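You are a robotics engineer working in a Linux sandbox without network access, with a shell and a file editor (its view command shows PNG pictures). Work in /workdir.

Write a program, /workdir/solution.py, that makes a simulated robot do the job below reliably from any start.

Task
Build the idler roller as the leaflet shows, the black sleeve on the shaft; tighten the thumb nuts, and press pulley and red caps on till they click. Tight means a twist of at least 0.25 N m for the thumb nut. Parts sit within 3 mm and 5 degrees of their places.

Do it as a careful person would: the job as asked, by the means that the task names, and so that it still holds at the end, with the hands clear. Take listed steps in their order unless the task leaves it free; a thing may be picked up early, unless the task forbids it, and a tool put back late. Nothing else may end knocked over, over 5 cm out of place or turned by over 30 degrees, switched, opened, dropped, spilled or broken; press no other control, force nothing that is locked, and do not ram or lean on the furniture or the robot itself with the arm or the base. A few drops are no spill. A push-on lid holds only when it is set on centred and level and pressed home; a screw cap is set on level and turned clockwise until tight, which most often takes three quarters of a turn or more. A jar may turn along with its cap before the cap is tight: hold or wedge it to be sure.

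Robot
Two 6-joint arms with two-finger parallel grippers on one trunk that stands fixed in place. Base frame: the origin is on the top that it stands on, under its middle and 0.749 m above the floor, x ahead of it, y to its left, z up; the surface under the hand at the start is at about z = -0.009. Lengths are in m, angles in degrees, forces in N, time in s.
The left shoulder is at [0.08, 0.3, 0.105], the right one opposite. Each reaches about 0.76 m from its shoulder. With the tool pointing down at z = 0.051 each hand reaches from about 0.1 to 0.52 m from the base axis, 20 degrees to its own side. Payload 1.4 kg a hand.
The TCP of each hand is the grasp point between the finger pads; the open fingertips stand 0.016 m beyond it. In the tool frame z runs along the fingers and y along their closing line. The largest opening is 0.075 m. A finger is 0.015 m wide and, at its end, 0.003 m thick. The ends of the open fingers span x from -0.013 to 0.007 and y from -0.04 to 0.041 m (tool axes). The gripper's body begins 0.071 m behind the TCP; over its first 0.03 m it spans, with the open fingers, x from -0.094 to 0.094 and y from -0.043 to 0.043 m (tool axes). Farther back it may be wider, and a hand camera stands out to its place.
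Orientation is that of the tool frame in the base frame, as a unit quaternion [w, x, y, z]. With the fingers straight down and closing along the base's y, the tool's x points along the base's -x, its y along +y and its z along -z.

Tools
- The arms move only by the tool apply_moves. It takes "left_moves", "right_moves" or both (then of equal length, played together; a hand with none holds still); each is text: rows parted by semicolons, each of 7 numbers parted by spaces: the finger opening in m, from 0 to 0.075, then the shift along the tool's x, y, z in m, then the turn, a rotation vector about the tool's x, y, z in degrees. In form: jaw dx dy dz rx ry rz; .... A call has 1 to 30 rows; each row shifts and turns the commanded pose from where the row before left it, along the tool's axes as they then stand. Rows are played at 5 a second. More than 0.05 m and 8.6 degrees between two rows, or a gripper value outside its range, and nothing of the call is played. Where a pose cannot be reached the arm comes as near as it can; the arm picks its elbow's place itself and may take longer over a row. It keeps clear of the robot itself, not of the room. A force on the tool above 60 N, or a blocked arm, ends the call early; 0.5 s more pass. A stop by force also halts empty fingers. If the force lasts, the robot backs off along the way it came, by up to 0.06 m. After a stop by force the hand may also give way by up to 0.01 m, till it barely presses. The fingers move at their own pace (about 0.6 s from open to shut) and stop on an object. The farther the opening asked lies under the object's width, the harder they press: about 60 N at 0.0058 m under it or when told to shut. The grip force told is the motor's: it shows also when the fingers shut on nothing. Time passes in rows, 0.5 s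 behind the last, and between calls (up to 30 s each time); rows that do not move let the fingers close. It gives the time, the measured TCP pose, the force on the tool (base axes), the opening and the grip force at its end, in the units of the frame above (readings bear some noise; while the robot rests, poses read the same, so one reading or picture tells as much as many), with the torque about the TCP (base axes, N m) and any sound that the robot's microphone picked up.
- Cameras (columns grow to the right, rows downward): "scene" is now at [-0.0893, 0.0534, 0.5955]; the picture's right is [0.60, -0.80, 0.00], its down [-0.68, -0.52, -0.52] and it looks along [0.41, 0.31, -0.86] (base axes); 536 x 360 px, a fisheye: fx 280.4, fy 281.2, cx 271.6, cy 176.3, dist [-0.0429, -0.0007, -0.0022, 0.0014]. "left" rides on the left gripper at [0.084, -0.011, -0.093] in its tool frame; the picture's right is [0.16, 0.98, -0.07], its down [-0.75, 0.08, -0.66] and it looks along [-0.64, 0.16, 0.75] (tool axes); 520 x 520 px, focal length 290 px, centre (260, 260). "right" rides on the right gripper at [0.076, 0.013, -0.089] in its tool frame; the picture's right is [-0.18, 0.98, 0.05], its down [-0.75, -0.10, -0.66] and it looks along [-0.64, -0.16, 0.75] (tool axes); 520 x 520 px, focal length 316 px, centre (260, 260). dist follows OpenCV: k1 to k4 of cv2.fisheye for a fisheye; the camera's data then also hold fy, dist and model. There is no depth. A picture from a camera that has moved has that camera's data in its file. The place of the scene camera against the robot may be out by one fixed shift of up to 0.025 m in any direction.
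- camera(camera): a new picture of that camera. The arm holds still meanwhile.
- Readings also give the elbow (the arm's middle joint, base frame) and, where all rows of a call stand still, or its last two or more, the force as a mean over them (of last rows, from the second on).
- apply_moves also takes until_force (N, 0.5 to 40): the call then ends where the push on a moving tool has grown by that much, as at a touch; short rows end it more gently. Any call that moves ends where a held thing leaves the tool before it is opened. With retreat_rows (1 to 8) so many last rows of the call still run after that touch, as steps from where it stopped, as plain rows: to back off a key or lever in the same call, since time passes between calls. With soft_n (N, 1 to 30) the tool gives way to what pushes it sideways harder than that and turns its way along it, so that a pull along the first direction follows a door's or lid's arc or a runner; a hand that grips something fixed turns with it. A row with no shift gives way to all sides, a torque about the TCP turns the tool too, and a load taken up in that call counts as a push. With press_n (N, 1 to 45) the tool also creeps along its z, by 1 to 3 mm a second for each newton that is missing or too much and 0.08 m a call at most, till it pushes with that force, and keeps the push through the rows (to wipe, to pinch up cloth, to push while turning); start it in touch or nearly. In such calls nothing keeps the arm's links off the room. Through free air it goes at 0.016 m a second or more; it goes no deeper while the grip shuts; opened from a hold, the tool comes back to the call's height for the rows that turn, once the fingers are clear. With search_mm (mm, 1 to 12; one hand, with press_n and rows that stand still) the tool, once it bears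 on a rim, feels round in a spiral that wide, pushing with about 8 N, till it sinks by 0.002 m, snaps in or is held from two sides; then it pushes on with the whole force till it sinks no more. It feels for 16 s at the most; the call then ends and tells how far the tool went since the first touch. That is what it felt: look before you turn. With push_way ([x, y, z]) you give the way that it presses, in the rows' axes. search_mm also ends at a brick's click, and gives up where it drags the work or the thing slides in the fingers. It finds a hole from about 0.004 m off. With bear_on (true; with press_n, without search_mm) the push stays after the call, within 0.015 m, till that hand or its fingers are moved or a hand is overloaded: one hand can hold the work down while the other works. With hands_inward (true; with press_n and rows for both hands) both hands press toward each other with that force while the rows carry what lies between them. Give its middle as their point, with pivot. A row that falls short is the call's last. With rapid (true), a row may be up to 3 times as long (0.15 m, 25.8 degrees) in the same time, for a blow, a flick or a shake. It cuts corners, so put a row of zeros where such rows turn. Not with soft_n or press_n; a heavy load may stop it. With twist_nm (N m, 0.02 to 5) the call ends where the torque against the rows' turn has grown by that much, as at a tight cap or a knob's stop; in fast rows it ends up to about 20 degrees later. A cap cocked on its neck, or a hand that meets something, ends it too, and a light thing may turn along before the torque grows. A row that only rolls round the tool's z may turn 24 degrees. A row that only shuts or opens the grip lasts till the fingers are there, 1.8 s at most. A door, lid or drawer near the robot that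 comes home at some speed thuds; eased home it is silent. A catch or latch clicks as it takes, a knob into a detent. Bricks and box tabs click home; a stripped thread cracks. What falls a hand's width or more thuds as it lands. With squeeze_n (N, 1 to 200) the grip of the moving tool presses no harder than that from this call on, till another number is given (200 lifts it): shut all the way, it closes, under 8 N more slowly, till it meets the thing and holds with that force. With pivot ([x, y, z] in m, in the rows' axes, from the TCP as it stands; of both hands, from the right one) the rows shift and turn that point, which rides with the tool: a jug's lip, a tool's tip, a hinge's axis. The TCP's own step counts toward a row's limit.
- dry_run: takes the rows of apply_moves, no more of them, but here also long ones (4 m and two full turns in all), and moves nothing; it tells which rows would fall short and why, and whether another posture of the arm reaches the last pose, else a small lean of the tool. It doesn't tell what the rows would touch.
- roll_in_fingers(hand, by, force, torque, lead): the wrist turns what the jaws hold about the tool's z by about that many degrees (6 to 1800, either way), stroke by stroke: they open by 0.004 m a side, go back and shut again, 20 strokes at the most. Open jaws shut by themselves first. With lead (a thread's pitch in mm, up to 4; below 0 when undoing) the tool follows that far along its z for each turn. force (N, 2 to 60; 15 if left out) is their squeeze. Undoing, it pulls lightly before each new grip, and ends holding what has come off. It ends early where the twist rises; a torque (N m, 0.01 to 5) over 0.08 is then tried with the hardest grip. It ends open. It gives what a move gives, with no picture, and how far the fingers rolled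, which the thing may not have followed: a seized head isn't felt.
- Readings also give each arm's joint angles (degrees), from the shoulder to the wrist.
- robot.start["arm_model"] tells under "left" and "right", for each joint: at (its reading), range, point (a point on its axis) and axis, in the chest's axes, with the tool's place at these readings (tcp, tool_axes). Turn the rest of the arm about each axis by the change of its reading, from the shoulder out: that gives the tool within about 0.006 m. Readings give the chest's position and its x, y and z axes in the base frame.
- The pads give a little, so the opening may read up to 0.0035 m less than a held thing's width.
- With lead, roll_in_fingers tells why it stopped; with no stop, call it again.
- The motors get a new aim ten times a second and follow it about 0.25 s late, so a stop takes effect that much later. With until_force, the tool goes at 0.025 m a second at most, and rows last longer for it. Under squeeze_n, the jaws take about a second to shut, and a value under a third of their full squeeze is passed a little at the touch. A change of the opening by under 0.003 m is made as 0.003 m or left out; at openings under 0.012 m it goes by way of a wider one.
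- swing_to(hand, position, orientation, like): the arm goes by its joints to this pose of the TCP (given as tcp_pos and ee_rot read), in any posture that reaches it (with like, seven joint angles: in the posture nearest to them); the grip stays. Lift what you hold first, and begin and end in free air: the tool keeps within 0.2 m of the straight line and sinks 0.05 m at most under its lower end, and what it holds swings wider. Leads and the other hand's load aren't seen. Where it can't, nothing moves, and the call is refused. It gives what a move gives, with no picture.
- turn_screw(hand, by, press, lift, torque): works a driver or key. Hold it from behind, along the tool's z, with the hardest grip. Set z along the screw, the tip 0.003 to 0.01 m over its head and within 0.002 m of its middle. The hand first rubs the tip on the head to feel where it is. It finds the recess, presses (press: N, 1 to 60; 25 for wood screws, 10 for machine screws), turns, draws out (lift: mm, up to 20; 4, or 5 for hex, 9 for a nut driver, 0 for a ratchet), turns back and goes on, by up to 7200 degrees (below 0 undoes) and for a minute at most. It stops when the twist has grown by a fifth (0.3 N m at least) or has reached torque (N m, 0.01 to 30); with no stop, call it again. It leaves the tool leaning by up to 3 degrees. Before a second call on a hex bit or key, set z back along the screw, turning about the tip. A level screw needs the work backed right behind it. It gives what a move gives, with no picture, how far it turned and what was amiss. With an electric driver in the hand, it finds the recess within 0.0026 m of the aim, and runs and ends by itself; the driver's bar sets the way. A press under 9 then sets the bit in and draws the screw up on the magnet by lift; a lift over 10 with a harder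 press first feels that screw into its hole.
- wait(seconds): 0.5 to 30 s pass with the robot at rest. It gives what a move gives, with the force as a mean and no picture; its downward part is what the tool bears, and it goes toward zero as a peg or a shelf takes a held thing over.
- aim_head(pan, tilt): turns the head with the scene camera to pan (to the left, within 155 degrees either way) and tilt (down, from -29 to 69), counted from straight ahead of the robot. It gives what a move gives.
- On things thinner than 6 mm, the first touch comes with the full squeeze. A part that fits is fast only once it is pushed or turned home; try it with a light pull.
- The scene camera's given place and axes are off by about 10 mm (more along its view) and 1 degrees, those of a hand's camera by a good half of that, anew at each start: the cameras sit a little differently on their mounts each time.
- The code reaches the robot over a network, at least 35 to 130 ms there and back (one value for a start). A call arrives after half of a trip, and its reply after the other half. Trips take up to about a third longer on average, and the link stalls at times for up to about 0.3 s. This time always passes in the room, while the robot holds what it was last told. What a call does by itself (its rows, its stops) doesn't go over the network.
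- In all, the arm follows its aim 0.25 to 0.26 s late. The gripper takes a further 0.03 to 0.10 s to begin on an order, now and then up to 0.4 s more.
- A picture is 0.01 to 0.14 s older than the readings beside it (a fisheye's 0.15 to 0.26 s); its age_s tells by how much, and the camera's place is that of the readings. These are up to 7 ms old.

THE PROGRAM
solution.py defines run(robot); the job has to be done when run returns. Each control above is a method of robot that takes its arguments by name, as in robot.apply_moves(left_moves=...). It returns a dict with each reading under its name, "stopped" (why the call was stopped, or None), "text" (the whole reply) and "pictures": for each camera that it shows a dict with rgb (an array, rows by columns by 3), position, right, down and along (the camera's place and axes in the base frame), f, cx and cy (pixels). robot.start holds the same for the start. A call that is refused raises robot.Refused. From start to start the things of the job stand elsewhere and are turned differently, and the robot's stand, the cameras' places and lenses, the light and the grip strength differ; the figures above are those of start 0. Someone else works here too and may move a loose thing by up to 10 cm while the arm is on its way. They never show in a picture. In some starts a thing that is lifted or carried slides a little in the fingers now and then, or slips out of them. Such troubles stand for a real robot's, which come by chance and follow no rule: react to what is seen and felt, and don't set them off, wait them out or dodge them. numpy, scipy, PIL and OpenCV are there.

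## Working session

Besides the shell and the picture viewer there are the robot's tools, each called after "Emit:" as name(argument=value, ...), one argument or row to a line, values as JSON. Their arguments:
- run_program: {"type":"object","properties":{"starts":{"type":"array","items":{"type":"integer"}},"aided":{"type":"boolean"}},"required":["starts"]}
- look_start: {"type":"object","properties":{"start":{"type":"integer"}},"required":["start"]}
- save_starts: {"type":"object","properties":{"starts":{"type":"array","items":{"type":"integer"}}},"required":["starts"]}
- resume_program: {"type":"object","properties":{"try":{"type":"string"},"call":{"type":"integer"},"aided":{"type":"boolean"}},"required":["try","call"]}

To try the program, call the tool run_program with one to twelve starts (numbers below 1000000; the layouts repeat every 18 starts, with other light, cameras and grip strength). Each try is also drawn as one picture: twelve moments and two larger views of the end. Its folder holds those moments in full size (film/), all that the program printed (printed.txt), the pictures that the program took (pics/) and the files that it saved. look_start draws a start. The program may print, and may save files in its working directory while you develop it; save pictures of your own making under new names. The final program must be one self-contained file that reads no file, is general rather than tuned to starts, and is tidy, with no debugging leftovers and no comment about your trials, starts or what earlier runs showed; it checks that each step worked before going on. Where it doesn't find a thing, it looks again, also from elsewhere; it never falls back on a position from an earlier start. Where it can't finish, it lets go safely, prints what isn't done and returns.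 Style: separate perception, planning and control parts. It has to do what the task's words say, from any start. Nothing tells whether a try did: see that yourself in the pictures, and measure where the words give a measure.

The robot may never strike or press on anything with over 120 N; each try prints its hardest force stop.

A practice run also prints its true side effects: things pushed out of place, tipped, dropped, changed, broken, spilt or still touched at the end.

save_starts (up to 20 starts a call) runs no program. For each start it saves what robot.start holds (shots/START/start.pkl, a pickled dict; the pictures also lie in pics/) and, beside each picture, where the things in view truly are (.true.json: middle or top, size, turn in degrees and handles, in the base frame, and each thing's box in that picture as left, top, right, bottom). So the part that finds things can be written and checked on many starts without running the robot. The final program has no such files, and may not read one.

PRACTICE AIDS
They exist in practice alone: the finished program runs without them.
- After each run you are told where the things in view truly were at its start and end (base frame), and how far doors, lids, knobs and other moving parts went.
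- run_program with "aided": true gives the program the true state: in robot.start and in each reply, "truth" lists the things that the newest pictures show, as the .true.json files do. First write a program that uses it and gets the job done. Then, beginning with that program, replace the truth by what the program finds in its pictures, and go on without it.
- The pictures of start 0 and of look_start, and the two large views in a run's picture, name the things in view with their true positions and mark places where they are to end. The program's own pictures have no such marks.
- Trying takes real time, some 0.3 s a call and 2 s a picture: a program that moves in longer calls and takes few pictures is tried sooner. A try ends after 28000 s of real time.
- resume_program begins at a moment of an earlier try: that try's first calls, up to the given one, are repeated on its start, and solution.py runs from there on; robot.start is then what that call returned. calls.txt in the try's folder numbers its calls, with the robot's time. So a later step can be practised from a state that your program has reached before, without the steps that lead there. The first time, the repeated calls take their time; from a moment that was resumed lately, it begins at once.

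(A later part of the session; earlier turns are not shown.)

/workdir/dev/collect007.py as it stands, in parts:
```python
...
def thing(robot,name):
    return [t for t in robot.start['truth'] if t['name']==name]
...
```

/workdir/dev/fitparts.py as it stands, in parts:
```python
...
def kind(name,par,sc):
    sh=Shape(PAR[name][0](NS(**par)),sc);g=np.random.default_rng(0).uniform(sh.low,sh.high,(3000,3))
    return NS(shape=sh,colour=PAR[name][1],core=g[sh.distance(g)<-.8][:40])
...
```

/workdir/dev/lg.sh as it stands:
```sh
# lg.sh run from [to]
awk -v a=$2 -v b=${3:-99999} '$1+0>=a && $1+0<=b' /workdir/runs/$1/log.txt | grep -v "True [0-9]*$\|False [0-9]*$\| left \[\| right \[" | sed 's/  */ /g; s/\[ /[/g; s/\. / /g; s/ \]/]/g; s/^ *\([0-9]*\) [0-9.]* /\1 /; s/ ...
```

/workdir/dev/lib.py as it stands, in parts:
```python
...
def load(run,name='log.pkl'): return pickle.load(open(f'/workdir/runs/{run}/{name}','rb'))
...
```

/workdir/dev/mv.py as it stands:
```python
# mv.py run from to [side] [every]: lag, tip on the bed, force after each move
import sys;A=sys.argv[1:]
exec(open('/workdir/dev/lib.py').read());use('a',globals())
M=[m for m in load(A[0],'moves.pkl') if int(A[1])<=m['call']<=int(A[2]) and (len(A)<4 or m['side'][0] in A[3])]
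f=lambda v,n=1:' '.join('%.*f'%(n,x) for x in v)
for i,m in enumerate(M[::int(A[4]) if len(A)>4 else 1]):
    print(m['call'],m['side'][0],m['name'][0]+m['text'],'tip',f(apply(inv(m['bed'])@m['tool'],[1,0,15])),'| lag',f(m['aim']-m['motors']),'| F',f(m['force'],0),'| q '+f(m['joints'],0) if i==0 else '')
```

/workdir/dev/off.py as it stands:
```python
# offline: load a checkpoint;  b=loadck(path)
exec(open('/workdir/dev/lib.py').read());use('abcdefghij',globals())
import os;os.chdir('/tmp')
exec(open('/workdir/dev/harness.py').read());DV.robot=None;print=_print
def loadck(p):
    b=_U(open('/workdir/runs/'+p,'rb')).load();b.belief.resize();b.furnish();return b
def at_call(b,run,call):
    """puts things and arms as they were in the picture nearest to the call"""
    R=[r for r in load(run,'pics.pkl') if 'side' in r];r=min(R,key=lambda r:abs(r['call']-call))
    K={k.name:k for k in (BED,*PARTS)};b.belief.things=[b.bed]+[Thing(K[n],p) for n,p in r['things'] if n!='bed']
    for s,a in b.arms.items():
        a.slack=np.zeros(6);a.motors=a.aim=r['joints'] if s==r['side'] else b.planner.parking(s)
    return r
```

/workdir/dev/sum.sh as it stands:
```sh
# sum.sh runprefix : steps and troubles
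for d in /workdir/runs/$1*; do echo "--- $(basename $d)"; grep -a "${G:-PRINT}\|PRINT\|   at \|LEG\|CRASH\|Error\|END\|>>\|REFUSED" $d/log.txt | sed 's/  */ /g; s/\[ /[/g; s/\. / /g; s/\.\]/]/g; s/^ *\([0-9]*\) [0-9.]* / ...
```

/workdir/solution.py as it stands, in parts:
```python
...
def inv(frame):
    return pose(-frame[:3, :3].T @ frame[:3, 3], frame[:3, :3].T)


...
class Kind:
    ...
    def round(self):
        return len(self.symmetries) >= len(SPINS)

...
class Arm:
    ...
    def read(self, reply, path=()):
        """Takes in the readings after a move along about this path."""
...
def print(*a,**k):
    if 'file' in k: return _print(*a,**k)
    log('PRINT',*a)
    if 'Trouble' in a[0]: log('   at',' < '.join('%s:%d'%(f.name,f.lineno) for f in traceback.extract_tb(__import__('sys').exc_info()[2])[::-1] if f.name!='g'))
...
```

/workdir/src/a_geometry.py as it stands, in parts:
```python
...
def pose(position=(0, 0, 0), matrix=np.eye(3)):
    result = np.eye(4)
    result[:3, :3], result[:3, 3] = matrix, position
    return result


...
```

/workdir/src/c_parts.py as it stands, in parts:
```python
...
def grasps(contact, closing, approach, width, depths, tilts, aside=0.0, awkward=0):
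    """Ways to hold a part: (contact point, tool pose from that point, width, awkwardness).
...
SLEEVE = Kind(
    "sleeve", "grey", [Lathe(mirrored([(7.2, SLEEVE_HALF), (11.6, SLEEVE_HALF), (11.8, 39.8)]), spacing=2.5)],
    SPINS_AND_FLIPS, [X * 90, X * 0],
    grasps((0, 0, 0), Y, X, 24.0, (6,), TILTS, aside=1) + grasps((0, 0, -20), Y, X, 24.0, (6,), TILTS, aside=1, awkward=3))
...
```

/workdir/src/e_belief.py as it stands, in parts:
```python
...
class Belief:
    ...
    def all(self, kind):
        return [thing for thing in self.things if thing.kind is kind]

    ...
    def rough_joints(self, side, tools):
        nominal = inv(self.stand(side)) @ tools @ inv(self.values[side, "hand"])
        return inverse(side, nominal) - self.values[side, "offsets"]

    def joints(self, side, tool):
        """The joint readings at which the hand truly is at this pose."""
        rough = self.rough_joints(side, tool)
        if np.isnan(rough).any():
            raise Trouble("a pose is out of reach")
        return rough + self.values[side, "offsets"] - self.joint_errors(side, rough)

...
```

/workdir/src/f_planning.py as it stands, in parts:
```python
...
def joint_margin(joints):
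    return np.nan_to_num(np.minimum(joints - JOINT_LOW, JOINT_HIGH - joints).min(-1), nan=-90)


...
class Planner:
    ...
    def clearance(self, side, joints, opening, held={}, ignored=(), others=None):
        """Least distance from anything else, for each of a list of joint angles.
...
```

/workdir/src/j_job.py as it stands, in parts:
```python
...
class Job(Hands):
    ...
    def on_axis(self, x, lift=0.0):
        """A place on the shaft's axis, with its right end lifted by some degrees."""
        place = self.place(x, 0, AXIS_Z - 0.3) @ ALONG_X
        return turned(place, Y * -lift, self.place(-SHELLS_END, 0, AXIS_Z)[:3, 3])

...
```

```bash
cd /workdir; W=210 sh dev/sum.sh 050 | grep -v "LEG\|heard: snap\|torque grew" | sed 's/PRINT Trouble with//; s/ < persist.*//; s/:[0-9]* </ </g'
```

```text
--- 050_start54
151  the shaft: the shaft is not where it was.
151 at see < take < fetch < lay_shaft:2409
301  the sleeve: a pose is out of reach.
301 at joints < go < slide_on_sleeve:2496
313  the sleeve: no sleeve is to be seen.
313 at fetch < thread < slide_on_sleeve:2480
318  the sleeve: no sleeve is to be seen.
318 at fetch < thread < slide_on_sleeve:2480
323  the sleeve: no sleeve is to be seen.
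323 at fetch < thread < slide_on_sleeve:2480
328  the sleeve: no sleeve is to be seen.
328 at fetch < thread < slide_on_sleeve:2480
328 END cpu 37.84
--- 050_start55
171  the sleeve: no hand can bring a sleeve to its place.
171 at fetch < thread < slide_on_sleeve:2480
180  the sleeve: no hand can bring a sleeve to its place.
180 at fetch < thread < slide_on_sleeve:2480
188  the sleeve: no hand can bring a sleeve to its place.
188 at fetch < thread < slide_on_sleeve:2480
197  the sleeve: no hand can bring a sleeve to its place.
197 at fetch < thread < slide_on_sleeve:2480
671 >> apply_moves {} stopped in row 5 (left hand): the held thing left the tool; the commanded pose is now the measured one
671  the left bearing cap: stopped in row 5 (left hand): the held thing left the tool; the commanded pose is now the measured one.
671 at call < call < play < play < follow < glide < lift < take < fetch < set_on_cap:2551
852  the near right thumb nut: the thumb nut is not where it was.
852 at see < take < fetch < screw_on_nut:2580
1458 PRINT The idler roller is built.
1458 END cpu 107.97
--- 050_start57
164  the shaft: the shaft lies otherwise than it seemed.
164 at take < fetch < lay_shaft:2409
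485  the left upper shell: the shell lies otherwise than it seemed.
485 at take < fetch < lay_upper_shell:2537
601  the left bearing cap: the fingers do not get round the bearing cap.
601 at take < fetch < set_on_cap:2551
627  the left bearing cap: the fingers do not get round the bearing cap.
627 at take < fetch < set_on_cap:2551
711  the left bearing cap: the bearing cap cannot be lined up.
711 at align < hover < set_on_cap:2552
731  the left bearing cap: no hand can bring a bearing cap to its place.
731 at fetch < set_on_cap:2551
741  the left bearing cap: no hand can bring a bearing cap to its place.
741 at fetch < set_on_cap:2551
741 END cpu 82.27
--- 050_start59
505  the left upper shell: no free way for the left arm.
505 at route < travel < take < fetch < lay_upper_shell:2537
926  the near right thumb nut: the nut does not run down to the cap.
926 at screw_on_nut:2614
979  the near right thumb nut: the nut does not run down to the cap.
979 at screw_on_nut:2614
1372  setting on the right red cap: the red cap does not go onto its nipple.
1372 at set_on_red_cap:2643
1510 PRINT The idler roller is built.
1510 END cpu 125.32
--- 050_start61
1471  setting on the left red cap: the red cap is not where it was.
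1471 at see < align < hover < set_on_red_cap:2641
1506  setting on the left red cap: the red cap is not where it was.
1506 at see < hover < set_on_red_cap:2641
1541  setting on the left red cap: the red cap is not where it was.
1541 at see < hover < set_on_red_cap:2641
1575  setting on the left red cap: the red cap is not where it was.
1575 at see < hover < set_on_red_cap:2641
1613  setting on the left red cap: the red cap is not where it was.
1613 at see < align < hover < set_on_red_cap:2641
1613 END cpu 134.11
--- 050_start64
123 >> apply_moves {} stopped in row 5 (left hand): the held thing left the tool; the commanded pose is now the measured one
123  the left lower shell: stopped in row 5 (left hand): the held thing left the tool; the commanded pose is now the measured one.
123 at call < call < play < play < follow < glide < lift < take < fetch < lay_lower_shell:2399
164  the shaft: the shaft lies otherwise than it seemed.
164 at take < fetch < lay_shaft:2409
206  the shaft: the shaft does not sit at its place.
206 at confirm < leave < lay_shaft:2413
214  the shaft: the shaft lies otherwise than it seemed.
214 at take < fetch < lay_shaft:2409
220  the shaft: no hand can bring a shaft to its place.
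220 at fetch < lay_shaft:2409
231  the shaft: the shaft lies otherwise than it seemed.
231 at take < fetch < lay_shaft:2409
231 END cpu 31.58
--- 050_start66
125  the right lower shell: the shell lies otherwise than it seemed.
125 at take < fetch < lay_lower_shell:2399
399 >> apply_moves {} right hand out of reach, approached as far as the arm can: row 13 (row 13: the arm would meet the robot's body; short by 0.001 m and 3.0 degrees)
399  pressing the pulley home: a pose was out of reach.
399 at call < call < play < play < follow < travel < touch < press_pulley:2520
913  the near right thumb nut: no hand can turn a nut there.
913 at screw_on_nut:2574
919  the near right thumb nut: no hand can turn a nut there.
919 at screw_on_nut:2574
924  the near right thumb nut: no hand can turn a nut there.
924 at screw_on_nut:2574
929  the near right thumb nut: no hand can turn a nut there.
929 at screw_on_nut:2574
934  the near right thumb nut: no hand can turn a nut there.
934 at screw_on_nut:2574
934 END cpu 67.95
--- 050_start67
206  the sleeve: the sleeve is not where it was.
206 at see < take < fetch < thread < slide_on_sleeve:2480
1504 PRINT The idler roller is built.
1504 END cpu 112.92
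--- 050_start68
837  the near right thumb nut: the nut is not seen on its stud.
837 at screw_on_nut:2608
1230 PRINT The idler roller is built.
1230 END cpu 85.91
--- 050_start69
566  the left bearing cap: the fingers do not get round the bearing cap.
566 at take < fetch < set_on_cap:2551
593  the left bearing cap: the fingers do not get round the bearing cap.
593 at take < fetch < set_on_cap:2551
961  the near right thumb nut: the nut does not run down to the cap.
961 at screw_on_nut:2614
1131  the far left thumb nut: the nut does not run down to the cap.
1131 at screw_on_nut:2614
1508 PRINT The idler roller is built.
1508 END cpu 111.86
--- 050_start70
150  the left lower shell: the shell is not where it was.
150 at see < set_down < fetch < lay_lower_shell:2399
486  the right upper shell: no free way for the right arm.
486 at route < park < travel < take < fetch < lay_upper_shell:2537
703  the right bearing cap: the bearing cap cannot be lined up.
703 at align < hover < set_on_cap:2552
882  the far right thumb nut: the nut does not run down to the cap.
882 at screw_on_nut:2614
1265 >> apply_moves {} left hand out of reach, approached as far as the arm can: row 1 (row 1: the arm would meet the robot's body; short by 0.015 m and 2.0 degrees)
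1265  the near left thumb nut: a pose was out of reach.
1265 at call < call < play < play < follow < glide < take < fetch < screw_on_nut:2580
1276 >> apply_moves {} left hand out of reach, approached as far as the arm can: row 1 (row 1: the arm would meet the robot's body; short by 0.022 m and 2.0 degrees)
1276  the near left thumb nut: a pose was out of reach.
1276 at call < call < play < play < follow < glide < take < fetch < screw_on_nut:2580
1287 >> apply_moves {} left hand out of reach, approached as far as the arm can: row 1 (row 1: the arm would meet the robot's body; short by 0.02 m and 2.0 degrees)
1287  the near left thumb nut: a pose was out of reach.
1287 at call < call < play < play < follow < glide < take < fetch < screw_on_nut:2580
1298 >> apply_moves {} left hand out of reach, approached as far as the arm can: row 1 (row 1: the arm would meet the robot's body; short by 0.023 m and 2.0 degrees)
1298  the near left thumb nut: a pose was out of reach.
1298 at call < call < play < play < follow < glide < take < fetch < screw_on_nut:2580
1309 >> apply_moves {} left hand out of reach, approached as far as the arm can: row 1 (row 1: the arm would meet the robot's body; short by 0.02 m and 2.0 degrees)
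1309  the near left thumb nut: a pose was out of reach.
1309 at call < call < play < play < follow < glide < take < fetch < screw_on_nut:2580
1309 END cpu 111.77
--- 050_start71
173  the shaft: the shaft lies otherwise than it seemed.
173 at take < fetch < lay_shaft:2409
261  the sleeve: the sleeve is not where it was.
261 at see < take < fetch < thread < slide_on_sleeve:2480
703  the far right thumb nut: the thumb nut is not where it was.
703 at see < hover < screw_on_nut:2581
748  the far right thumb nut: the thumb nut is not where it was.
748 at see < align < hover < screw_on_nut:2581
939  the near right thumb nut: the thumb nut is not where it was.
939 at see < align < hover < screw_on_nut:2581
1520 PRINT The idler roller is built.
1520 END cpu 123.71
```

```bash
cd /workdir && W=130 sh dev/lg.sh 050_start54 138 152; echo ...; W=130 sh dev/lg.sh 050_start54 200 302 | grep -v " bed ok" | tail -42
```

```text
138 bed s0.72 v0.56 [0.1 -0.3 0.3 0 0 0.1] m1
138 shell s0.79 v0.67 [-0 -0.1 0 -0.1 -0.1 0.1] m1
138 shell s0.79 v0.68 [0 -0.1 -0 -0.1 -0.3 0.2] m0
139 settle True 1 [0.1 0.2 0.3 0.4 0.3 0.2]
140 bed s0.72 v0.58 [0.1 0.2 -0.1 0.1 0 0.1] m1
140 shell s0.75 v0.67 [-0 0 0 -0.1 -0.1 -0] m0
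140 shell s0.76 v0.67 [-0.1 0 0.1 -0.2 -0.1 -0.1] m0
140 TRUTH shell [-52.4 0.6 39] 68.0 1 belief [-53 1.1 38.4]
141 lower True [0.2 0.9 -1.3 -0.6 -0.6 0.2]
145 bed s0.73 v0.68 [0.5 -0.8 0.3 0 -0.3 0] m3
145 shell s0.84 v0.56 [0.7 -0.1 -1 -0.3 -0.7 0] m0
145 measure True shell [-53.4 0.6 32.2]
145 TRUTH shell [-53.3 0.2 26] 68.0 0 belief [-53.4 0.6 25.2]
145 == RESULT 2 True she[-53.3 0.2 26]/0 she[52.9 0.7 26]/0 bed [0.358, 0.183, 0.019] -113.0
145 == CHECKPOINT the left lower shell cpu 19.89
145 == STEP 3 the shaft
149 shaft NOT SEEN s0.28 v0.79 [-7.8 3.8 -1.3 -0.2 -0.5 0.6] m11
150 shaft NOT SEEN s0.29 v0.78 [-7.9 1.3 1.7 0.4 2.1 0.3] m10
151 shaft NOT SEEN s0.38 v0.80 [-17.6 4.2 2.4 -0.1 -0.2 2.4] m8
151 PRINT Trouble with the shaft: the shaft is not where it was.
151 at see:2110 < take:2161 < fetch:2214 < lay_shaft:2409 < persist:2366
...
234 sleeve s0.89 v1.00 [-1 -0.4 0.3 -0.2 -0.1 0.1] m7
235 settle True 1 [-1.8 0.8 -1.2 0.3 -0.2 -0]
237 sleeve s0.81 v1.00 [0.2 -0.7 0.4 -0.2 -0 -0] m1
241 settle False 4 [-2.7 -0.4 2.3 0.2 -0.8 -0]
245 settle False 4 [-3.5 -0.4 0.9 0.2 -0.8 -0.4]
247 grip 21.5 22.46 [1.6 0 -0 0 0 0]
249 sleeve s0.75 v0.80 [-0.6 1.5 0.3 -0.8 -0 0.1] m5
249 sleeve s0.76 v0.80 [-0.5 2.3 0 -0.5 0 0.2] m2
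253 bed s0.81 v0.55 [-1.1 1.7 -0.6 0.1 0.2 0.4] m2
253 sleeve s0.69 v0.80 [-0 0.2 -0.1 0 0 0.2] m1
253 sleeve s0.71 v0.79 [0.2 0.6 -0.3 0 -0 0.4] m0
255 bed s0.80 v0.47 [0.3 0.3 0.3 0.1 0.1 -0] m1
255 sleeve s0.73 v0.80 [0.1 -0.1 0.1 0.1 -0.1 -0.2] m1
255 sleeve s0.72 v0.80 [0 -0.2 0.2 0.2 -0.1 -0.3] m0
259 bed s0.73 v0.77 [-0.1 1.1 0.3 0.2 0.5 0.1] m6
259 shaft s0.69 v0.72 [-1.8 -1 0.5 0.1 -0 0.1] m1
259 measure True shaft [-15.2 -0 32.7]
259 TRUTH shaft [-15.6 1 33] -23.0 90 belief [-15.2 -0 32.7]
261 bed s0.75 v0.76 [-0.3 0.1 0.5 0.1 0.1 -0.2] m2
261 shaft s0.74 v0.74 [-0.4 2 0.3 0.1 -0 0.1] m2
261 measure True shaft [-15.2 -0 32.7]
261 TRUTH shaft [-15.6 1 33] -23.0 90 belief [-15.2 -0 32.7]
263 bed s0.76 v0.79 [0.1 -0 0.3 0 0 -0.1] m1
263 shaft s0.73 v0.74 [-0.8 2.6 0.7 0 -0 0.2] m1
263 measure True shaft [-14.7 -0 32.7]
263 TRUTH shaft [-15.6 1 33] -23.0 90 belief [-14.7 -0 32.7]
264 settle True 1 [0.3 0.2 0.5 0.4 -0.2 0.1]
266 bed s0.80 v0.38 [0.2 0.1 -0.3 -0 0 0.1] m0
266 sleeve s0.70 v0.80 [0 0.1 0 0.2 -0.1 -0] m1
266 sleeve s0.71 v0.80 [0.2 0.3 -0 0.4 -0.2 0.1] m0
269 settle True 3 [-0.2 -0.1 -0.3 0.5 0 0.3]
270 bed s0.73 v0.44 [0 -0.4 -0.1 0 -0 -0.1] m1
270 sleeve s0.64 v0.80 [0 0 0 0.1 -0 -0] m0
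270 sleeve s0.64 v0.80 [0.2 0.2 -0 0.2 -0.1 -0] m0
270 TRUTH sleeve [105.8 1.5 32] -21.0 89 belief [108.9 0.2 32.7]
271 settle True 1 [-0.2 0.3 -0.1 0.8 0.1 0.9]
272 settle True 1 [0.1 0 -0.1 1.8 0.1 0.9]
275 settle False 3 [-0.5 1.3 0.4 1 1.8 1.4]
278 settle True 3 [-0.2 -0.5 0.3 1.2 1.7 1.7]
281 settle False 3 [0.9 -0.9 1.3 1.2 0.7 1.6]
301 PRINT Trouble with the sleeve: a pose is out of reach.
301 at joints:1088 < go:2485 < slide_on_sleeve:2496 < persist:2366
```

```bash
cd /workdir && cat src/d_*
```

```text
# ======================================================================================
# Perception: pictures and the fitting of shapes to their edges
# ======================================================================================

# Bounds of log(red / green) and log(blue / green) in a white-balanced picture.
COLOURS = {
    "green": (-9, -0.18, -0.6, 0.04),
    "blue": (-9, -0.12, 0.18, 9),
    "red": (0.5, 9, -0.7, 0.4),
    "bronze": (0.15, 0.8, -9, -0.22),
    "yellow": (0.05, 0.55, -9, -0.35),
    "grey": (-0.2, 0.3, -0.35, 0.2),
}


def camera_frame(data):
    u, _, v = np.linalg.svd(np.array([data["right"], data["down"], data["along"]]).T)
    return pose(np.array(data["position"]) * 1000, u @ v)


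class Picture:
    """A pinhole picture, its camera's pose, and the (shape, pose) pairs that block its view."""

    def __init__(self, rgb, focal, centre, camera, white=(1, 1, 1), blockers=()):
        self.rgb, self.focal, self.centre = rgb, focal, np.array(centre) - 0.5
        self.camera, self.white, self.blockers = camera, np.float32(white), list(blockers)
        self.size = np.array(rgb.shape[1::-1])
        channels = cv2.cvtColor(rgb, cv2.COLOR_RGB2YCrCb) * np.float32([1, 1.5, 1.5])
        self.features = cv2.GaussianBlur(channels, (0, 0), 0.6)
        self.cache = {}

    @property
    def eye(self):
        return self.camera[:3, 3]

    def project(self, points):
        local = (points - self.eye) @ self.camera[:3, :3]
        return local[..., :2] / np.maximum(local[..., 2:], 1e-3) * self.focal + self.centre

    def on_level(self, pixels, height):
        """Where the pixels' rays meet a level plane; far away for rays that miss it."""
        flat = (np.asarray(pixels, float) - self.centre) / self.focal
        rays = flat @ self.camera[:3, :2].T + self.camera[:3, 2]
        return self.eye + rays * (height - self.eye[2]) / np.minimum(rays[..., 2:], -1e-3)

    def frames(self, points, margin=4):
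        pixels = self.project(points)
        return np.all((pixels > margin) & (pixels < self.size - 1 - margin), -1)

    def shows(self, points, blockers=()):
        shown = self.frames(points)
        for shape, frame in [*self.blockers, *blockers]:
            local = inv(frame)
            shown[shown] = ~shape.hides(apply(local, self.eye), apply(local, points[shown]), -0.8)
        return shown

    def sample(self, image, points):
        x, y = np.clip(np.round(self.project(points)), 0, self.size - 1).astype(int).T
        return image[y, x]

    def colour(self, name):
        if name not in self.cache:
            light = np.log(cv2.GaussianBlur(self.rgb / self.white, (0, 0), 1.0) + 4)
            red, blue = light[..., 0] - light[..., 1], light[..., 2] - light[..., 1]
            a, b, c, d = COLOURS[name]
            self.cache[name] = np.float32((red > a) & (red < b) & (blue > c) & (blue < d))
        return self.cache[name]

    def directions(self, shrink):
        """Edge directions as vectors of the doubled angle, in the shrunk picture."""
        if shrink not in self.cache:
            small = cv2.GaussianBlur(shrunk(self.features, shrink), (0, 0), 0.8)
            gx, gy = (cv2.Sobel(small, cv2.CV_32F, k, 1 - k) / 8 for k in (1, 0))
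            xx, yy, xy = (gx * gx).sum(2), (gy * gy).sum(2), (gx * gy).sum(2)
            around = cv2.GaussianBlur(xx + yy, (0, 0), 2.0)
            self.cache[shrink] = np.dstack([xx - yy, 2 * xy]) / (xx + yy + 5 + 0.2 * around)[..., None]
        return self.cache[shrink]

    def agreement(self, pixels, normals, shrink):
        """For each row of pixels, how well the edges there run across the normals."""
        grid = np.float32((pixels + 0.5) / shrink - 0.5)
        seen = cv2.remap(self.directions(shrink), grid, None, cv2.INTER_LINEAR)
        return np.sum(seen * doubled(normals), 2).mean(1)

    def edges_across(self, pixels, normals, reach):
        """Offsets and strengths of the edges found along each normal."""
        steps = np.arange(-reach - 1.5, reach + 1.6, 0.5)
        profile = 0
        for aside in (-1.5, 0, 1.5):
            starts = pixels + aside * normals[:, ::-1] * [-1, 1]
            grid = np.float32(starts[:, None] + steps[:, None] * normals[:, None])
            profile = profile + cv2.remap(self.features, grid, None, cv2.INTER_CUBIC,
                                          borderMode=cv2.BORDER_REPLICATE) / 3
        slope = norm(profile[:, 2:] - profile[:, :-2])
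        a, b, c = slope[:, :-2], slope[:, 1:-1], slope[:, 2:]
        peak = (b > a) & (b >= c)
        return steps[2:-2] + 0.25 * peak * (a - c) / np.minimum(a - 2 * b + c, -1e-6), b * peak

    def contour(self, shape, frame, blockers=()):
        """Indices of the shape's contour points that show, and their share of all."""
        index = shape.contour(apply(inv(frame), self.eye))
        shown = index[self.shows(apply(frame, shape.points[index]), blockers)]
        return shown, shape.lengths[shown].sum() / max(shape.lengths[index].sum(), 1e-9)

    def trace(self, shape, index, frame):
        """Base-frame places, pixels and picture normals of contour points."""
        points = apply(frame, shape.points[index])
        pixels = self.project(points)
        along = unit(self.project(points + 0.1 * shape.tangents[index] @ frame[:3, :3].T) - pixels)
        return points, pixels, along[:, ::-1] * [1, -1]

    def sensitivity(self, points, normals):
        """Pixels along each normal for a millimetre of each point's shift."""
        local = (points - self.eye) @ self.camera[:3, :3]
        depth = -np.sum(normals * local[:, :2], 1) / local[:, 2]
        return np.c_[normals, depth] * self.focal / local[:, 2:] @ self.camera[:3, :3].T


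def shrunk(image, shrink):
    return cv2.resize(image, None, fx=1 / shrink, fy=1 / shrink, interpolation=cv2.INTER_AREA)


def doubled(normals):
    a, b = np.moveaxis(normals, -1, 0)
    return np.float32(np.stack([a * a - b * b, 2 * a * b], -1))


def spread(shift, tilt, axes=np.eye(3)):
    """Covariance of a pose from its deviations along and about the given axes."""
    sigmas = np.r_[np.broadcast_to(shift, 3), np.broadcast_to(tilt, 3)]
    both = np.kron(np.eye(2), axes[:3, :3])
    return both @ np.diag(sigmas**2.0) @ both.T


def difference(a, b):
    return np.r_[a[:3, 3] - b[:3, 3], rotvec(a @ inv(b))]


def moved(frame, change):
    return shifted(turned(frame, change[3:]), change[:3])


def lever(frame, about):
    """How a pose changes with another one to which it is fixed."""
    result = np.eye(6)
    result[:3, 3:] = np.radians(np.cross(np.eye(3), frame[:3, 3] - about[:3, 3])).T
    return result


@dataclass
class Fit:
    pose: np.ndarray
    covariance: np.ndarray
    support: float = 0.0    # share of the visible contour that lies on edges
    shown: float = 0.0      # share of the contour that is visible


def match_edges(offsets, strengths, width):
    """Each point's mean offset to the edges near it, and how sure that is."""
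    weights = (strengths**2 / (strengths**2 + 16) * np.sqrt(np.minimum(strengths, 40) / 10)
               * np.exp(-0.5 * (offsets / width)**2))
    total = weights.sum(1)
    return (weights * offsets).sum(1) / (total + 1e-9), total / (total + 0.08)


def refine(picture, shape, start, prior, covariance, blockers=(), widths=(3, 2, 1.3, 0.9, 0.7)):
    """The pose near start at which the shape's contour lies on the picture's edges."""
    frame, stiffness = start, np.linalg.inv(covariance)
    for stage, width in enumerate(widths):
        if stage % 2 == 0:
            index, shown = picture.contour(shape, frame, blockers)
        if len(index) < 10:
            return Fit(prior, covariance)
        _, origins, across = picture.trace(shape, index, frame)
        offsets, strengths = picture.edges_across(origins, across, np.ceil(2.5 * width + 1))
        for _ in range(4):
            points, pixels, normals = picture.trace(shape, index, frame)
            gone = np.sum((pixels - origins) * across, 1)
            misses, sure = match_edges(offsets - gone[:, None], strengths, width)
            slopes = picture.sensitivity(points, normals)
            slopes = np.c_[slopes, np.radians(np.cross(points - frame[:3, 3], slopes))]
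            if shape.round:
                slopes[:, 3:] -= np.outer(slopes[:, 3:] @ frame[:3, 2], frame[:3, 2])
            weighted = slopes.T * sure * shape.weights[index] / (2 * width)**2
            information = weighted @ slopes + stiffness
            frame = moved(frame, np.linalg.solve(
                information, weighted @ misses + stiffness @ difference(prior, frame)))
    seen = unit(cv2.remap(picture.directions(1), np.float32(pixels[None]), None, cv2.INTER_LINEAR)[0])
    parallel = np.sum(seen * doubled(normals), 1) > 0.6
    support = np.average(sure * parallel, weights=shape.weights[index] + 1e-9)
    return Fit(frame, np.linalg.inv(information), support, shown)


def slide(picture, kind, frame, reach, shrink, index=None):
    """Best match within reach (shrunk pixels) of the pose: its score and its shift in pixels."""
    key = (shrink, kind.colour, reach)
    if key not in picture.cache:
        layers = [*np.moveaxis(picture.directions(shrink), 2, 0),
                  shrunk(picture.colour(kind.colour), shrink)]
        picture.cache[key] = [sliding_window_view(np.pad(layer, 2 * reach + 1), (2 * reach + 1,) * 2)
                              for layer in layers]
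    cosines, sines, colour = picture.cache[key]

    def windows(layer, pixels):
        cells = np.round((pixels + 0.5) / shrink + reach + 0.5)
        x, y = np.clip(cells, 0, np.array(layer.shape[1::-1]) - 1).astype(int).T
        return layer[y, x].reshape(len(x), -1)

    if index is None:
        index = kind.shape.coarse_contour(apply(inv(frame), picture.eye))
    _, pixels, normals = picture.trace(kind.shape, index, frame)
    cosine, sine = doubled(normals).T
    scores = cosine @ windows(cosines, pixels) + sine @ windows(sines, pixels)
    scores = scores / len(index) + 0.5 * windows(colour, picture.project(apply(frame, kind.core))).mean(0)
    row, column = divmod(scores.argmax(), 2 * reach + 1)
    return scores.max(), (np.array([column, row]) - reach) * shrink


def track(picture, kind, prior, covariance, reach, blockers=()):
    """Finds a thing again within about reach (mm) of where it is believed to be."""
    index, _ = picture.contour(kind.shape, prior, blockers)
    if len(index) < 10:
        return Fit(prior, covariance)
    size = apply(inv(picture.camera) @ prior, kind.shape.points[index].mean(0))[2] / picture.focal
    shrink = 1 if reach < 16 * size else 2
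    _, shift = slide(picture, kind, prior, int(reach / size / shrink) + 1, shrink,
                     index[::len(index) // 250 + 1])
    start = shifted(prior, picture.camera[:3, :2] @ shift * size)
    return refine(picture, kind.shape, start, prior, covariance, blockers)


# ======================================================================================
# Perception: finding things in a picture
# ======================================================================================

def surroundings(picture, shape, frame, distance=4.0):
    """Pixels on a ring a little outside the shape's outline."""
    hull = cv2.convexHull(np.float32(picture.project(apply(frame, shape.points[::3]))))[:, 0]
    ring = np.vstack([hull, hull[:1]])
    along = np.r_[0, np.cumsum(norm(np.diff(ring, axis=0)))]
    at = np.linspace(0, along[-1], 48, endpoint=False)
    ring = np.c_[np.interp(at, along, ring[:, 0]), np.interp(at, along, ring[:, 1])]
    normals = np.array([normal for _, _, normal, _ in polygon_sides(ring)])
    ring += normals * max(3.0, distance * picture.focal / norm(frame[:3, 3] - picture.eye))
    x, y = np.clip(np.round(ring), 0, picture.size - 1).astype(int).T
    return y, x


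def looks_like(picture, kind, frame, blockers=()):
    """Whether the inside of the outline has the colour of that kind of part."""
    core = apply(frame, kind.core)
    core = core[picture.shows(core, blockers)]
    return len(core) < 3 or picture.sample(picture.colour(kind.colour), core).mean() > 0.4


def plausible(picture, kind, fit, blockers=(), leniency=1.0):
    return (fit.support > leniency * kind.support and fit.shown > (0.05 if kind in (BED, SHAFT) else 0.15)
            and (kind.colour == "grey" or looks_like(picture, kind, fit.pose, blockers)))


def stands_out(picture, kind, frame):
    """Whether the outline parts a thing from its surroundings, unlike a patch of something else."""
    ring, light = surroundings(picture, kind.shape, frame), picture.features[..., 0]
    if kind.colour != "grey":
        return picture.colour(kind.colour)[ring].mean() < 0.35
    if kind is NUT:
        face = frame @ pose(Z * NUT.shape.high[2] * (frame[2, 2] > 0))
        hole, rim = (np.median(picture.sample(light, apply(face, [heading(a) * radius for a in range(0, 360, 30)])))
                     for radius in (2, 5.3))
        return abs(frame[2, 2]) < 0.7 or hole < 0.85 * max(rim, 0.7 * np.median(light[ring]))
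    inside = picture.sample(picture.features, apply(frame, kind.core))
    outside = np.median(picture.features[ring], 0)
    if kind is SLEEVE and np.percentile(inside[:, 0], 25) > 0.6 * np.percentile(light, 90):
        return False
    return np.median(norm((inside - outside) * [1, 2, 2])) > 0.25 * outside[0]


WIDE_SEARCH = (4, 3, 2, 1.3, 0.9, 0.7)


def detect(picture, kind, floor, rests, where=lambda point: True, blockers=(), height_doubt=5, least_support=None):
    """All things of a kind that lie on the floor height in one of the rests, best first."""
    shape, reach = kind.shape, 14

    def shrink_at(point):
        return max(1, round(2 * shape.radius * picture.focal / norm(point - picture.eye) / 60))

    def best_of(rest, yaws, point, shrink, cells):
        frames = [kind.lying(rest, yaw, np.r_[point[:2], floor]) for yaw in yaws]
        results = [slide(picture, kind, frame, cells, shrink) for frame in frames]
        best = int(np.argmax([score for score, _ in results]))
        score, shift = results[best]
        return score, yaws[best], picture.on_level(picture.project(point) + shift, point[2])

    def worth_trying(pixel, point, shrink):
        size = reach + 0.5 * shape.radius * picture.focal / norm(point - picture.eye) / shrink
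        (x0, y0), (x1, y1) = np.maximum(pixel / shrink + [[-size], [size]], 0).astype(int)
        edges = norm(picture.directions(shrink)[y0:y1, x0:x1]) > 0.4
        colour = picture.colour(kind.colour)[y0 * shrink:y1 * shrink, x0 * shrink:x1 * shrink]
        return edges.sum() > 25 and colour.sum() > (shape.radius * picture.focal / norm(point - picture.eye))**2 / 8

    found = []
    for rest in rests:
        height = apply(kind.lying(rest, 0, Z * floor), shape.middle)[2]
        step = 10 if shape.radius > 40 else 20
        upright = kind.round and abs(rot(rest)[2, 2]) > 0.9
        yaws = [0] if upright else range(0, 360 if kind in (SHAFT, NUT, RED_CAP) or rest[1] else 180, step)
        leads, row = [], 10
        while row < picture.size[1]:
            shrink = shrink_at(picture.on_level([picture.centre[0], row], height))
            pixels = np.array([(x, row) for x in range(10, picture.size[0], 2 * reach * shrink - 3)])
            points = picture.on_level(pixels, height)
            leads += [best_of(rest, yaws, point, shrink, reach)
                      for pixel, point, shown in zip(pixels, points, picture.shows(points))
                      if shown and where(point) and worth_trying(pixel, point, shrink)]
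            row += 2 * reach * shrink - 3
        tried = []
        for score, yaw, point in sorted(leads, key=lambda lead: -lead[0]):
            if score < 0.5 or len(tried) > kind.count + 3:
                break
            if any(norm(point - other) < 12 for other in tried):
                continue
            tried.append(point)
            for share in (1, 0.5, 0.25):
                near = [yaw + step * share * k + flip for k in (0, -1, 1)
                        for flip in ((0, 180) if kind is SHAFT else (0,))]
                shrink = max(1, round(shrink_at(point) * max(share, 0.5)))
                _, yaw, point = best_of(rest, near[:1] if upright else near, point, shrink, 7)
            start = kind.lying(rest, yaw, np.r_[point[:2], floor])
            doubt = spread((15, 15, height_doubt), (2, 2, 15))
            if kind is SHELL and start[2, 1] < -0.5:
                doubt = doubt + spread(0, (0, 0, 15), start)
            starts = [start, kind.reversed(start)] if kind is SHAFT else [start]
            fit = max((refine(picture, shape, each, each, doubt, blockers, WIDE_SEARCH) for each in starts),
                      key=lambda fit: fit.support)
            if (fit.support > (least_support or kind.support) and fit.shown > 0.75 and stands_out(picture, kind, fit.pose)
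                    and looks_like(picture, kind, fit.pose, blockers)):
                found.append(fit)
    kept = []
    for fit in sorted(found, key=lambda fit: -fit.support):
        if not any(overlap(kind, fit.pose, kind, other.pose) for other in kept):
            kept.append(fit)
    return kept


def overlap(kind, frame, other, other_frame, slack=3.0):
    """Whether two things would take up the same room."""
    core = apply(inv(other_frame) @ frame, kind.core)
    return np.mean(other.shape.distance(core) < slack) > 0.3


def find_tray(pictures, parts, table):
    """The pose and size of the tray round these points, by the straight edges of its rim."""
    middle = np.r_[parts[:, :2].mean(0), table]

    def best_rim(yaw):
        normal, along = heading(yaw), heading(yaw + 90)
        offsets = ((parts - middle) @ normal).max() + np.arange(8, 170, 1.5)
        starts = middle + offsets[:, None, None] * normal + np.arange(-100, 101, 10)[:, None] * along
        total, count = 0, 20
        for picture in pictures:
            inside = ((picture.eye - middle) @ normal < offsets)[:, None, None]
            for points in (starts + Z * TRAY_RIM - normal * np.where(inside, 0, 3),
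                           starts + inside * (Z * TRAY_FLOOR - 3 * normal)):
                pixels = picture.project(points)
                normals = unit(picture.project(points + along) - pixels)[..., ::-1] * [1, -1]
                total = total + picture.agreement(pixels, normals, 2) * points.shape[1]
                count = count + picture.frames(points).sum(1)
        scores = total / count
        return scores.max(), offsets[scores.argmax()]

    scores, offsets = np.array([best_rim(yaw) for yaw in range(360)]).T.reshape(2, 4, 90)
    yaw = scores.sum(0).argmax()
    ahead, left, behind, right = offsets[:, yaw]
    frame = pose(middle, rot(Z * yaw)) @ pose(((ahead - behind) / 2, (left - right) / 2, 0))
    return frame, (ahead + behind, left + right)


def fit_mount(side, shots):
    """The hand camera's pose in the tool frame, its colour cast and the fit's support, from views of the fingers.

    Each shot is a picture whose camera pose is the stated one in the tool frame, and the opening.
    """
    stated = shots[0][0].camera
    doubt = lever(np.eye(4), stated) @ spread((6, 3, 6), 0.4) @ lever(np.eye(4), stated).T

    def fitted(start, widths):
        fit, supports = Fit(np.eye(4), doubt), []
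        for picture, opening in shots:
            fit = refine(picture, hand_shape(side, opening), start, fit.pose, fit.covariance, widths=widths)
            start = fit.pose
            supports.append(fit.support)
        return np.mean(supports), fit.pose

    shifts = np.mgrid[-21:22:1.5, -21:22:1.5, -12:13:1.5].reshape(3, 29, -1)[[1, 2, 0]].transpose(1, 2, 0)
    scores = 0
    for picture, opening in shots:
        shape = hand_shape(side, opening)
        index = shape.contour(picture.eye)
        points, _, normals = picture.trace(shape, index[shape.weights[index] > 0.5][::4], np.eye(4))
        scores = scores + np.array([picture.agreement(picture.project(points + level[:, None]), normals, 4)
                                    for level in shifts])
    starts = [pose(shifts[level, scores[level].argmax()]) for level in np.argsort(-scores.max(1))[:7]]
    _, best = max((fitted(start, (3, 1.5, 1)) for start in starts), key=lambda each: each[0])
    support, hand = fitted(best, (1.5, 0.9))
    white = np.mean([picture.sample(picture.rgb, apply(hand, list(itertools.product(
        range(-18, 3, 2), (opening / 2 + 1, -opening / 2 - 1), range(-35, -12, 2))))) for picture, opening in shots], (0, 1))
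    return inv(hand) @ stated, np.float32(white / white[1]), support


def head_picture(data):
    """The fisheye's picture as a pinhole camera that looks straight down would take it."""
    fisheye = camera_frame(data)
    camera = pose(fisheye[:3, 3], np.array([-Y, -X, -Z]).T)
    focal, centre, size = 260.0, (560.5, 700.5), (1120, 700)
    pixels = np.dstack(np.meshgrid(np.arange(size[0]), np.arange(size[1]))) + 0.5
    rays = np.dstack([(pixels - centre) / focal, np.ones(size[::-1])]) @ camera[:3, :3].T @ fisheye[:3, :3]
    theta = np.arctan2(norm(rays[..., :2]), rays[..., 2])
    radius = theta * np.polyval([*data["dist"][::-1], 1], theta**2)
    source = unit(rays[..., :2]) * radius[..., None] * [data["f"], data["fy"]] + [data["cx"], data["cy"]]
    rgb = cv2.remap(data["rgb"], np.float32(source - 0.5), None, cv2.INTER_CUBIC)
    picture = Picture(rgb, focal, centre, camera)
    bench = np.array([(x, y, 0.0) for x in range(60, 420, 10) for y in range(-450, 451, 10)])
    colours = picture.sample(cv2.blur(rgb, (3, 3)), bench) + 1.0
    colours = colours[colours[:, 1] > np.median(colours[:, 1])]
    # The bench may be greenish itself, so a little more green than it has must count.
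    picture.white = np.float32(np.median(colours / colours[:, 1:2], 0) * [1.1, 1, 1.02])
    return picture


def find_leaflet(picture, bed):
    """The pose of the card that stands behind the bed, by the outline of its face."""
    half, depth, height = LEAFLET_SIZE
    corners = np.array([(-half, -depth, 0), (half, -depth, 0), (half, 0, height), (-half, 0, height)])
    sides = np.roll(corners, -1, 0) - corners
    points = np.vstack([corners + share * sides for share in np.linspace(0.03, 0.97, 16)])
    tangents = np.tile(unit(sides), (16, 1))
    places = apply(bed, list(itertools.product(range(-220, 221, 7), range(170, 420, 6), [0])))
    best = (-1, None)
    for yaw in np.arange(-40, 41, 2.0):
        axes = rot(Z * yaw) @ bed[:3, :3]
        pixels, ahead = (picture.project(places[:, None] + p @ axes.T) for p in (points, points + tangents))
        scores = picture.agreement(pixels, unit(ahead - pixels)[..., ::-1] * [1, -1], 3)
        best = max(best, (scores.max(), pose(places[scores.argmax()], axes)), key=lambda b: b[0])
    return best
```

```bash
cd /workdir && sed -n 2494,2497p solution.py; grep LEG runs/050_start54/log.txt | cut -c1-120; python dev/mv.py 050_start54 282 302 r 2; cat > /tmp/t15.py <<'E'
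exec(open('/workdir/dev/off.py').read())
for m in load('050_start54','moves.pkl'):
    if 284<m['call']<302 and m['side']=='right' and m['call']%2==0: print(m['call'],m['joints'].round(1),(inv(m['bed'])@m['tool'])[:3,2].round(2))
b=loadck('050_start54/'+sorted(x for x in os.listdir('/workdir/runs/050_start54') if x.startswith('ck'))[-1]);print(b.belief.values['right','offsets'])
E
python /tmp/t15.py; python dev/show.py 050_start54 3 400 149:shaft:30 237:sleeve:30 270:-
```

```text
        left.glide(shifted(left.tool, self.bed.pose[:3, 0] * (SHAFT_BACK + 3 - SHAFT_FORWARD)))
        for x, lift in ((14, SHAFT_LIFT), (6, SHAFT_LIFT), (-1, SHAFT_LIFT), (-1, 6), (-1, 3.5)):
            go(x, lift)
        right.bias = np.zeros(6)
  84  122.7  LEG shell [344. 480.   4.] left [9] None
 120  165.0  LEG shell [354. 534.   4.] left [9] None
 145  194.6  LEG shaft [502. 429.   4.] left [4] None
 160  216.8  LEG shaft [488. 433.   8.] left [15] None
 193  253.6  LEG sleeve [428. 485.  16.] left [5] [120.  30.   4.]
 224  298.0  LEG sleeve [114.  31.   4.] right [2] None
282 r aJ tip 106.1 2.3 28.7 | lag 0.1 0.0 0.0 -0.1 -0.1 0.1 | F -0 1 -1 | q 62 23 13 -70 -12 11
284 r aJ tip 106.2 1.6 27.9 | lag -0.3 1.4 -1.2 0.8 0.6 -0.7 | F -2 -4 -0 
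286 r aJ tip 106.2 1.7 40.5 | lag -0.4 0.6 -1.8 0.2 0.3 1.0 | F -3 -4 -4 
288 r aJ tip 104.3 1.4 55.9 | lag 0.3 0.7 -1.9 0.3 -1.6 0.8 | F -2 -4 -3 
290 r aJ tip 87.6 2.1 54.2 | lag 0.4 0.5 -1.4 -0.5 -1.6 0.9 | F -3 -5 -5 
292 r aJ tip 72.2 2.1 50.3 | lag 0.5 1.0 -2.1 0.1 0.2 -0.6 | F -3 -6 -3 
294 r aJ tip 55.5 2.2 47.8 | lag 0.4 1.3 -2.8 0.2 0.4 1.1 | F -3 -7 -4 
296 r aJ tip 34.8 2.1 45.4 | lag 0.5 1.0 -2.1 -0.1 -1.8 -0.6 | F -2 -7 -3 
298 r aJ tip 19.3 2.4 42.0 | lag 0.4 1.2 -2.5 0.1 0.4 1.0 | F -3 -9 -4 
301 r aJ tip 1.4 1.3 39.7 | lag 0.2 0.3 -0.5 -0.3 -1.2 -0.3 | F -2 -7 -3 
286 [ 62.4  26.2   3.2 -57.7 -12.6  11.2] [-0.43  0.29 -0.86]
288 [ 62.7  30.1  -7.5 -46.1 -13.3  11.5] [-0.35  0.29 -0.89]
290 [ 62.7  34.3 -13.9 -43.6 -13.1  11.2] [-0.35  0.29 -0.89]
292 [ 62.8  38.2 -19.3 -42.2 -13.1  10.6] [-0.35  0.29 -0.89]
294 [ 63.   42.7 -26.3 -39.7 -13.4  10.8] [-0.35  0.29 -0.89]
296 [ 63.1  48.6 -36.2 -36.  -13.2  10.4] [-0.35  0.29 -0.89]
298 [ 63.3  54.6 -46.4 -31.7 -13.5  10.6] [-0.35  0.29 -0.89]
300 [ 63.3  59.  -54.3 -28.8 -13.4  10.4] [-0.36  0.29 -0.89]
[ 0.57  0.72  0.05  0.15 -1.19  2.9 ]
```

View /workdir/v/a.png

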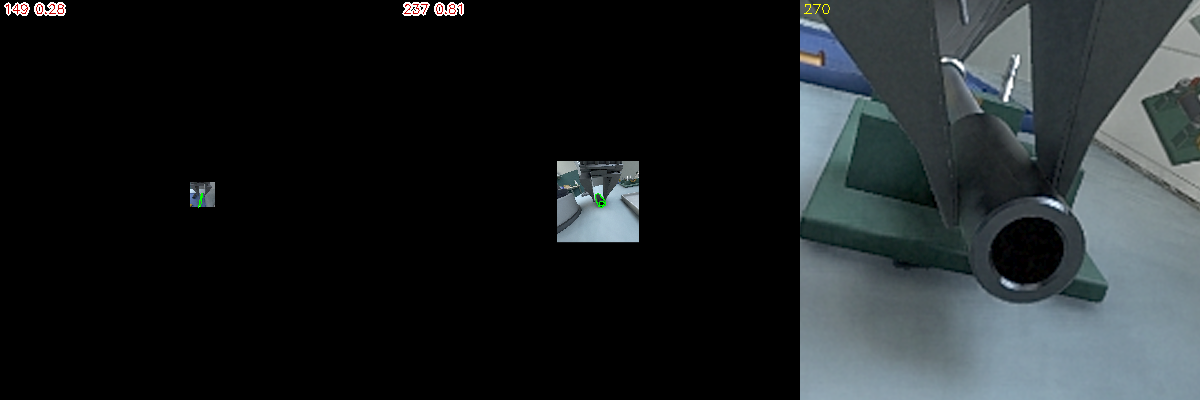

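```bash
cd /workdir && cat >> dev/off.py <<'E'
import glob
def ck(run,i):
    f=sorted(glob.glob('/workdir/runs/%s/ck*'%run));return loadck(f[min(i,len(f)-1)][14:])
def desc(l): return l and (l.side[0],[i for i,g in enumerate(l.thing.kind.grasps) if np.allclose(g,l.grasp)][0],l.stopover and l.stopover.stations[-1][:3,3].round().tolist())
E
cat > /tmp/t16.py <<'E'
exec(open('/workdir/dev/off.py').read())
for s in sys.argv[1:]:
    b=ck('050_start'+s,3);P=b.planner;sl=b.belief.all(SLEEVE)[0];b.belief.things.remove(sl);print(s,b.belief.values['right','offsets'].round(1))
    st=[b.bed.pose@p for p in [b.on_axis(134),b.on_axis(115,10),b.on_axis(56,10),b.on_axis(0,10),b.on_axis(0)]]
    for off in (0,-10,-20,-28):
        out=[]
        for tilt in (-20,-25,-30,-35,-40,-45):
            c,t,_,_=grasps((0,0,off),Y,X,24,(6,),(tilt,),aside=1)[0];g=pose(c*b.belief.scale)@t;best=(-99,)
            for sp in SLEEVE.symmetries:
                T=np.array(st)@sp@g
                if T[-1,:3,0]@b.bed.pose[:3,0]<0 or T[-1,2,2]>-0.3: continue
                J=b.belief.rough_joints('right',T)
                if np.isnan(J).any() or joint_margin(J).min()<2: continue
                cl=P.clearance('right',[b.belief.joints('right',x) for x in T],32,others=[P.parkings['left']])
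                best=max(best,(min(cl.min()*3,(J[:,2].min()+60)),int(J[:,2].min()),round(float(cl.min()),1),int(cl.argmin())))
            out.append(best[1:])
        print(off,*out)
E
python /tmp/t16.py 54 & python /tmp/t16.py 55 > /tmp/o55; wait; cat /tmp/o55; grep LEG runs/050_start55/log.txt | grep sleeve
```

```text
54 [ 0.6  0.7  0.1  0.2 -1.2  2.9]
0 (-65, -4.5, 2) (-63, -0.7, 2) (-57, 1.3, 2) (-50, 3.9, 2) (-38, 4.5, 2) (-28, 3.7, 2)
-10 (-53, -3.9, 3) (-52, -1.1, 3) (-48, 3.4, 3) (-43, 5.7, 2) (-33, 6.3, 2) (-21, 5.6, 0)
-20 (-58, -4.3, 3) (-53, 0.4, 2) (-48, 5.2, 2) (-42, 8.1, 4) (-28, 6.1, 4) (-17, 2.6, 0)
-28 (-64, -2.2, 3) (-56, 2.1, 4) (-50, 3.9, 4) (-38, 2.2, 4) (-22, 2.1, 4) (-15, 0.4, 4)
55 [ 1.5  0.6 -0.3 -1.4 -1.5  4.2]
0 (-65, -5.9, 3) (-45, -2.4, 2) (-55, -1.0, 3) (-42, -1.8, 2) (-52, -1.4, 2) (-41, -5.2, 0)
-10 (-52, -4.0, 3) (-68, -2.2, 3) (-47, -2.2, 3) (-61, 0.2, 3) (-45, -0.5, 0) (-58, -1.3, 0)
-20 (-44, -5.4, 3) (-54, -2.8, 3) (-40, -2.8, 3) (-51, 0.0, 3) (-39, -2.0, 0) (-50, -1.2, 0)
-28 (-25, -5.4, 3) (-47, -2.8, 3) (-63, -0.1, 4) (-45, -1.6, 4) (-60, -1.3, 4) (-45, -2.3, 4)
 205  303.4  LEG sleeve [203. 620.  15.] left [5] [210. 120.   5.]
 234  341.3  LEG sleeve [189. 121.   4.] right [12] None
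```

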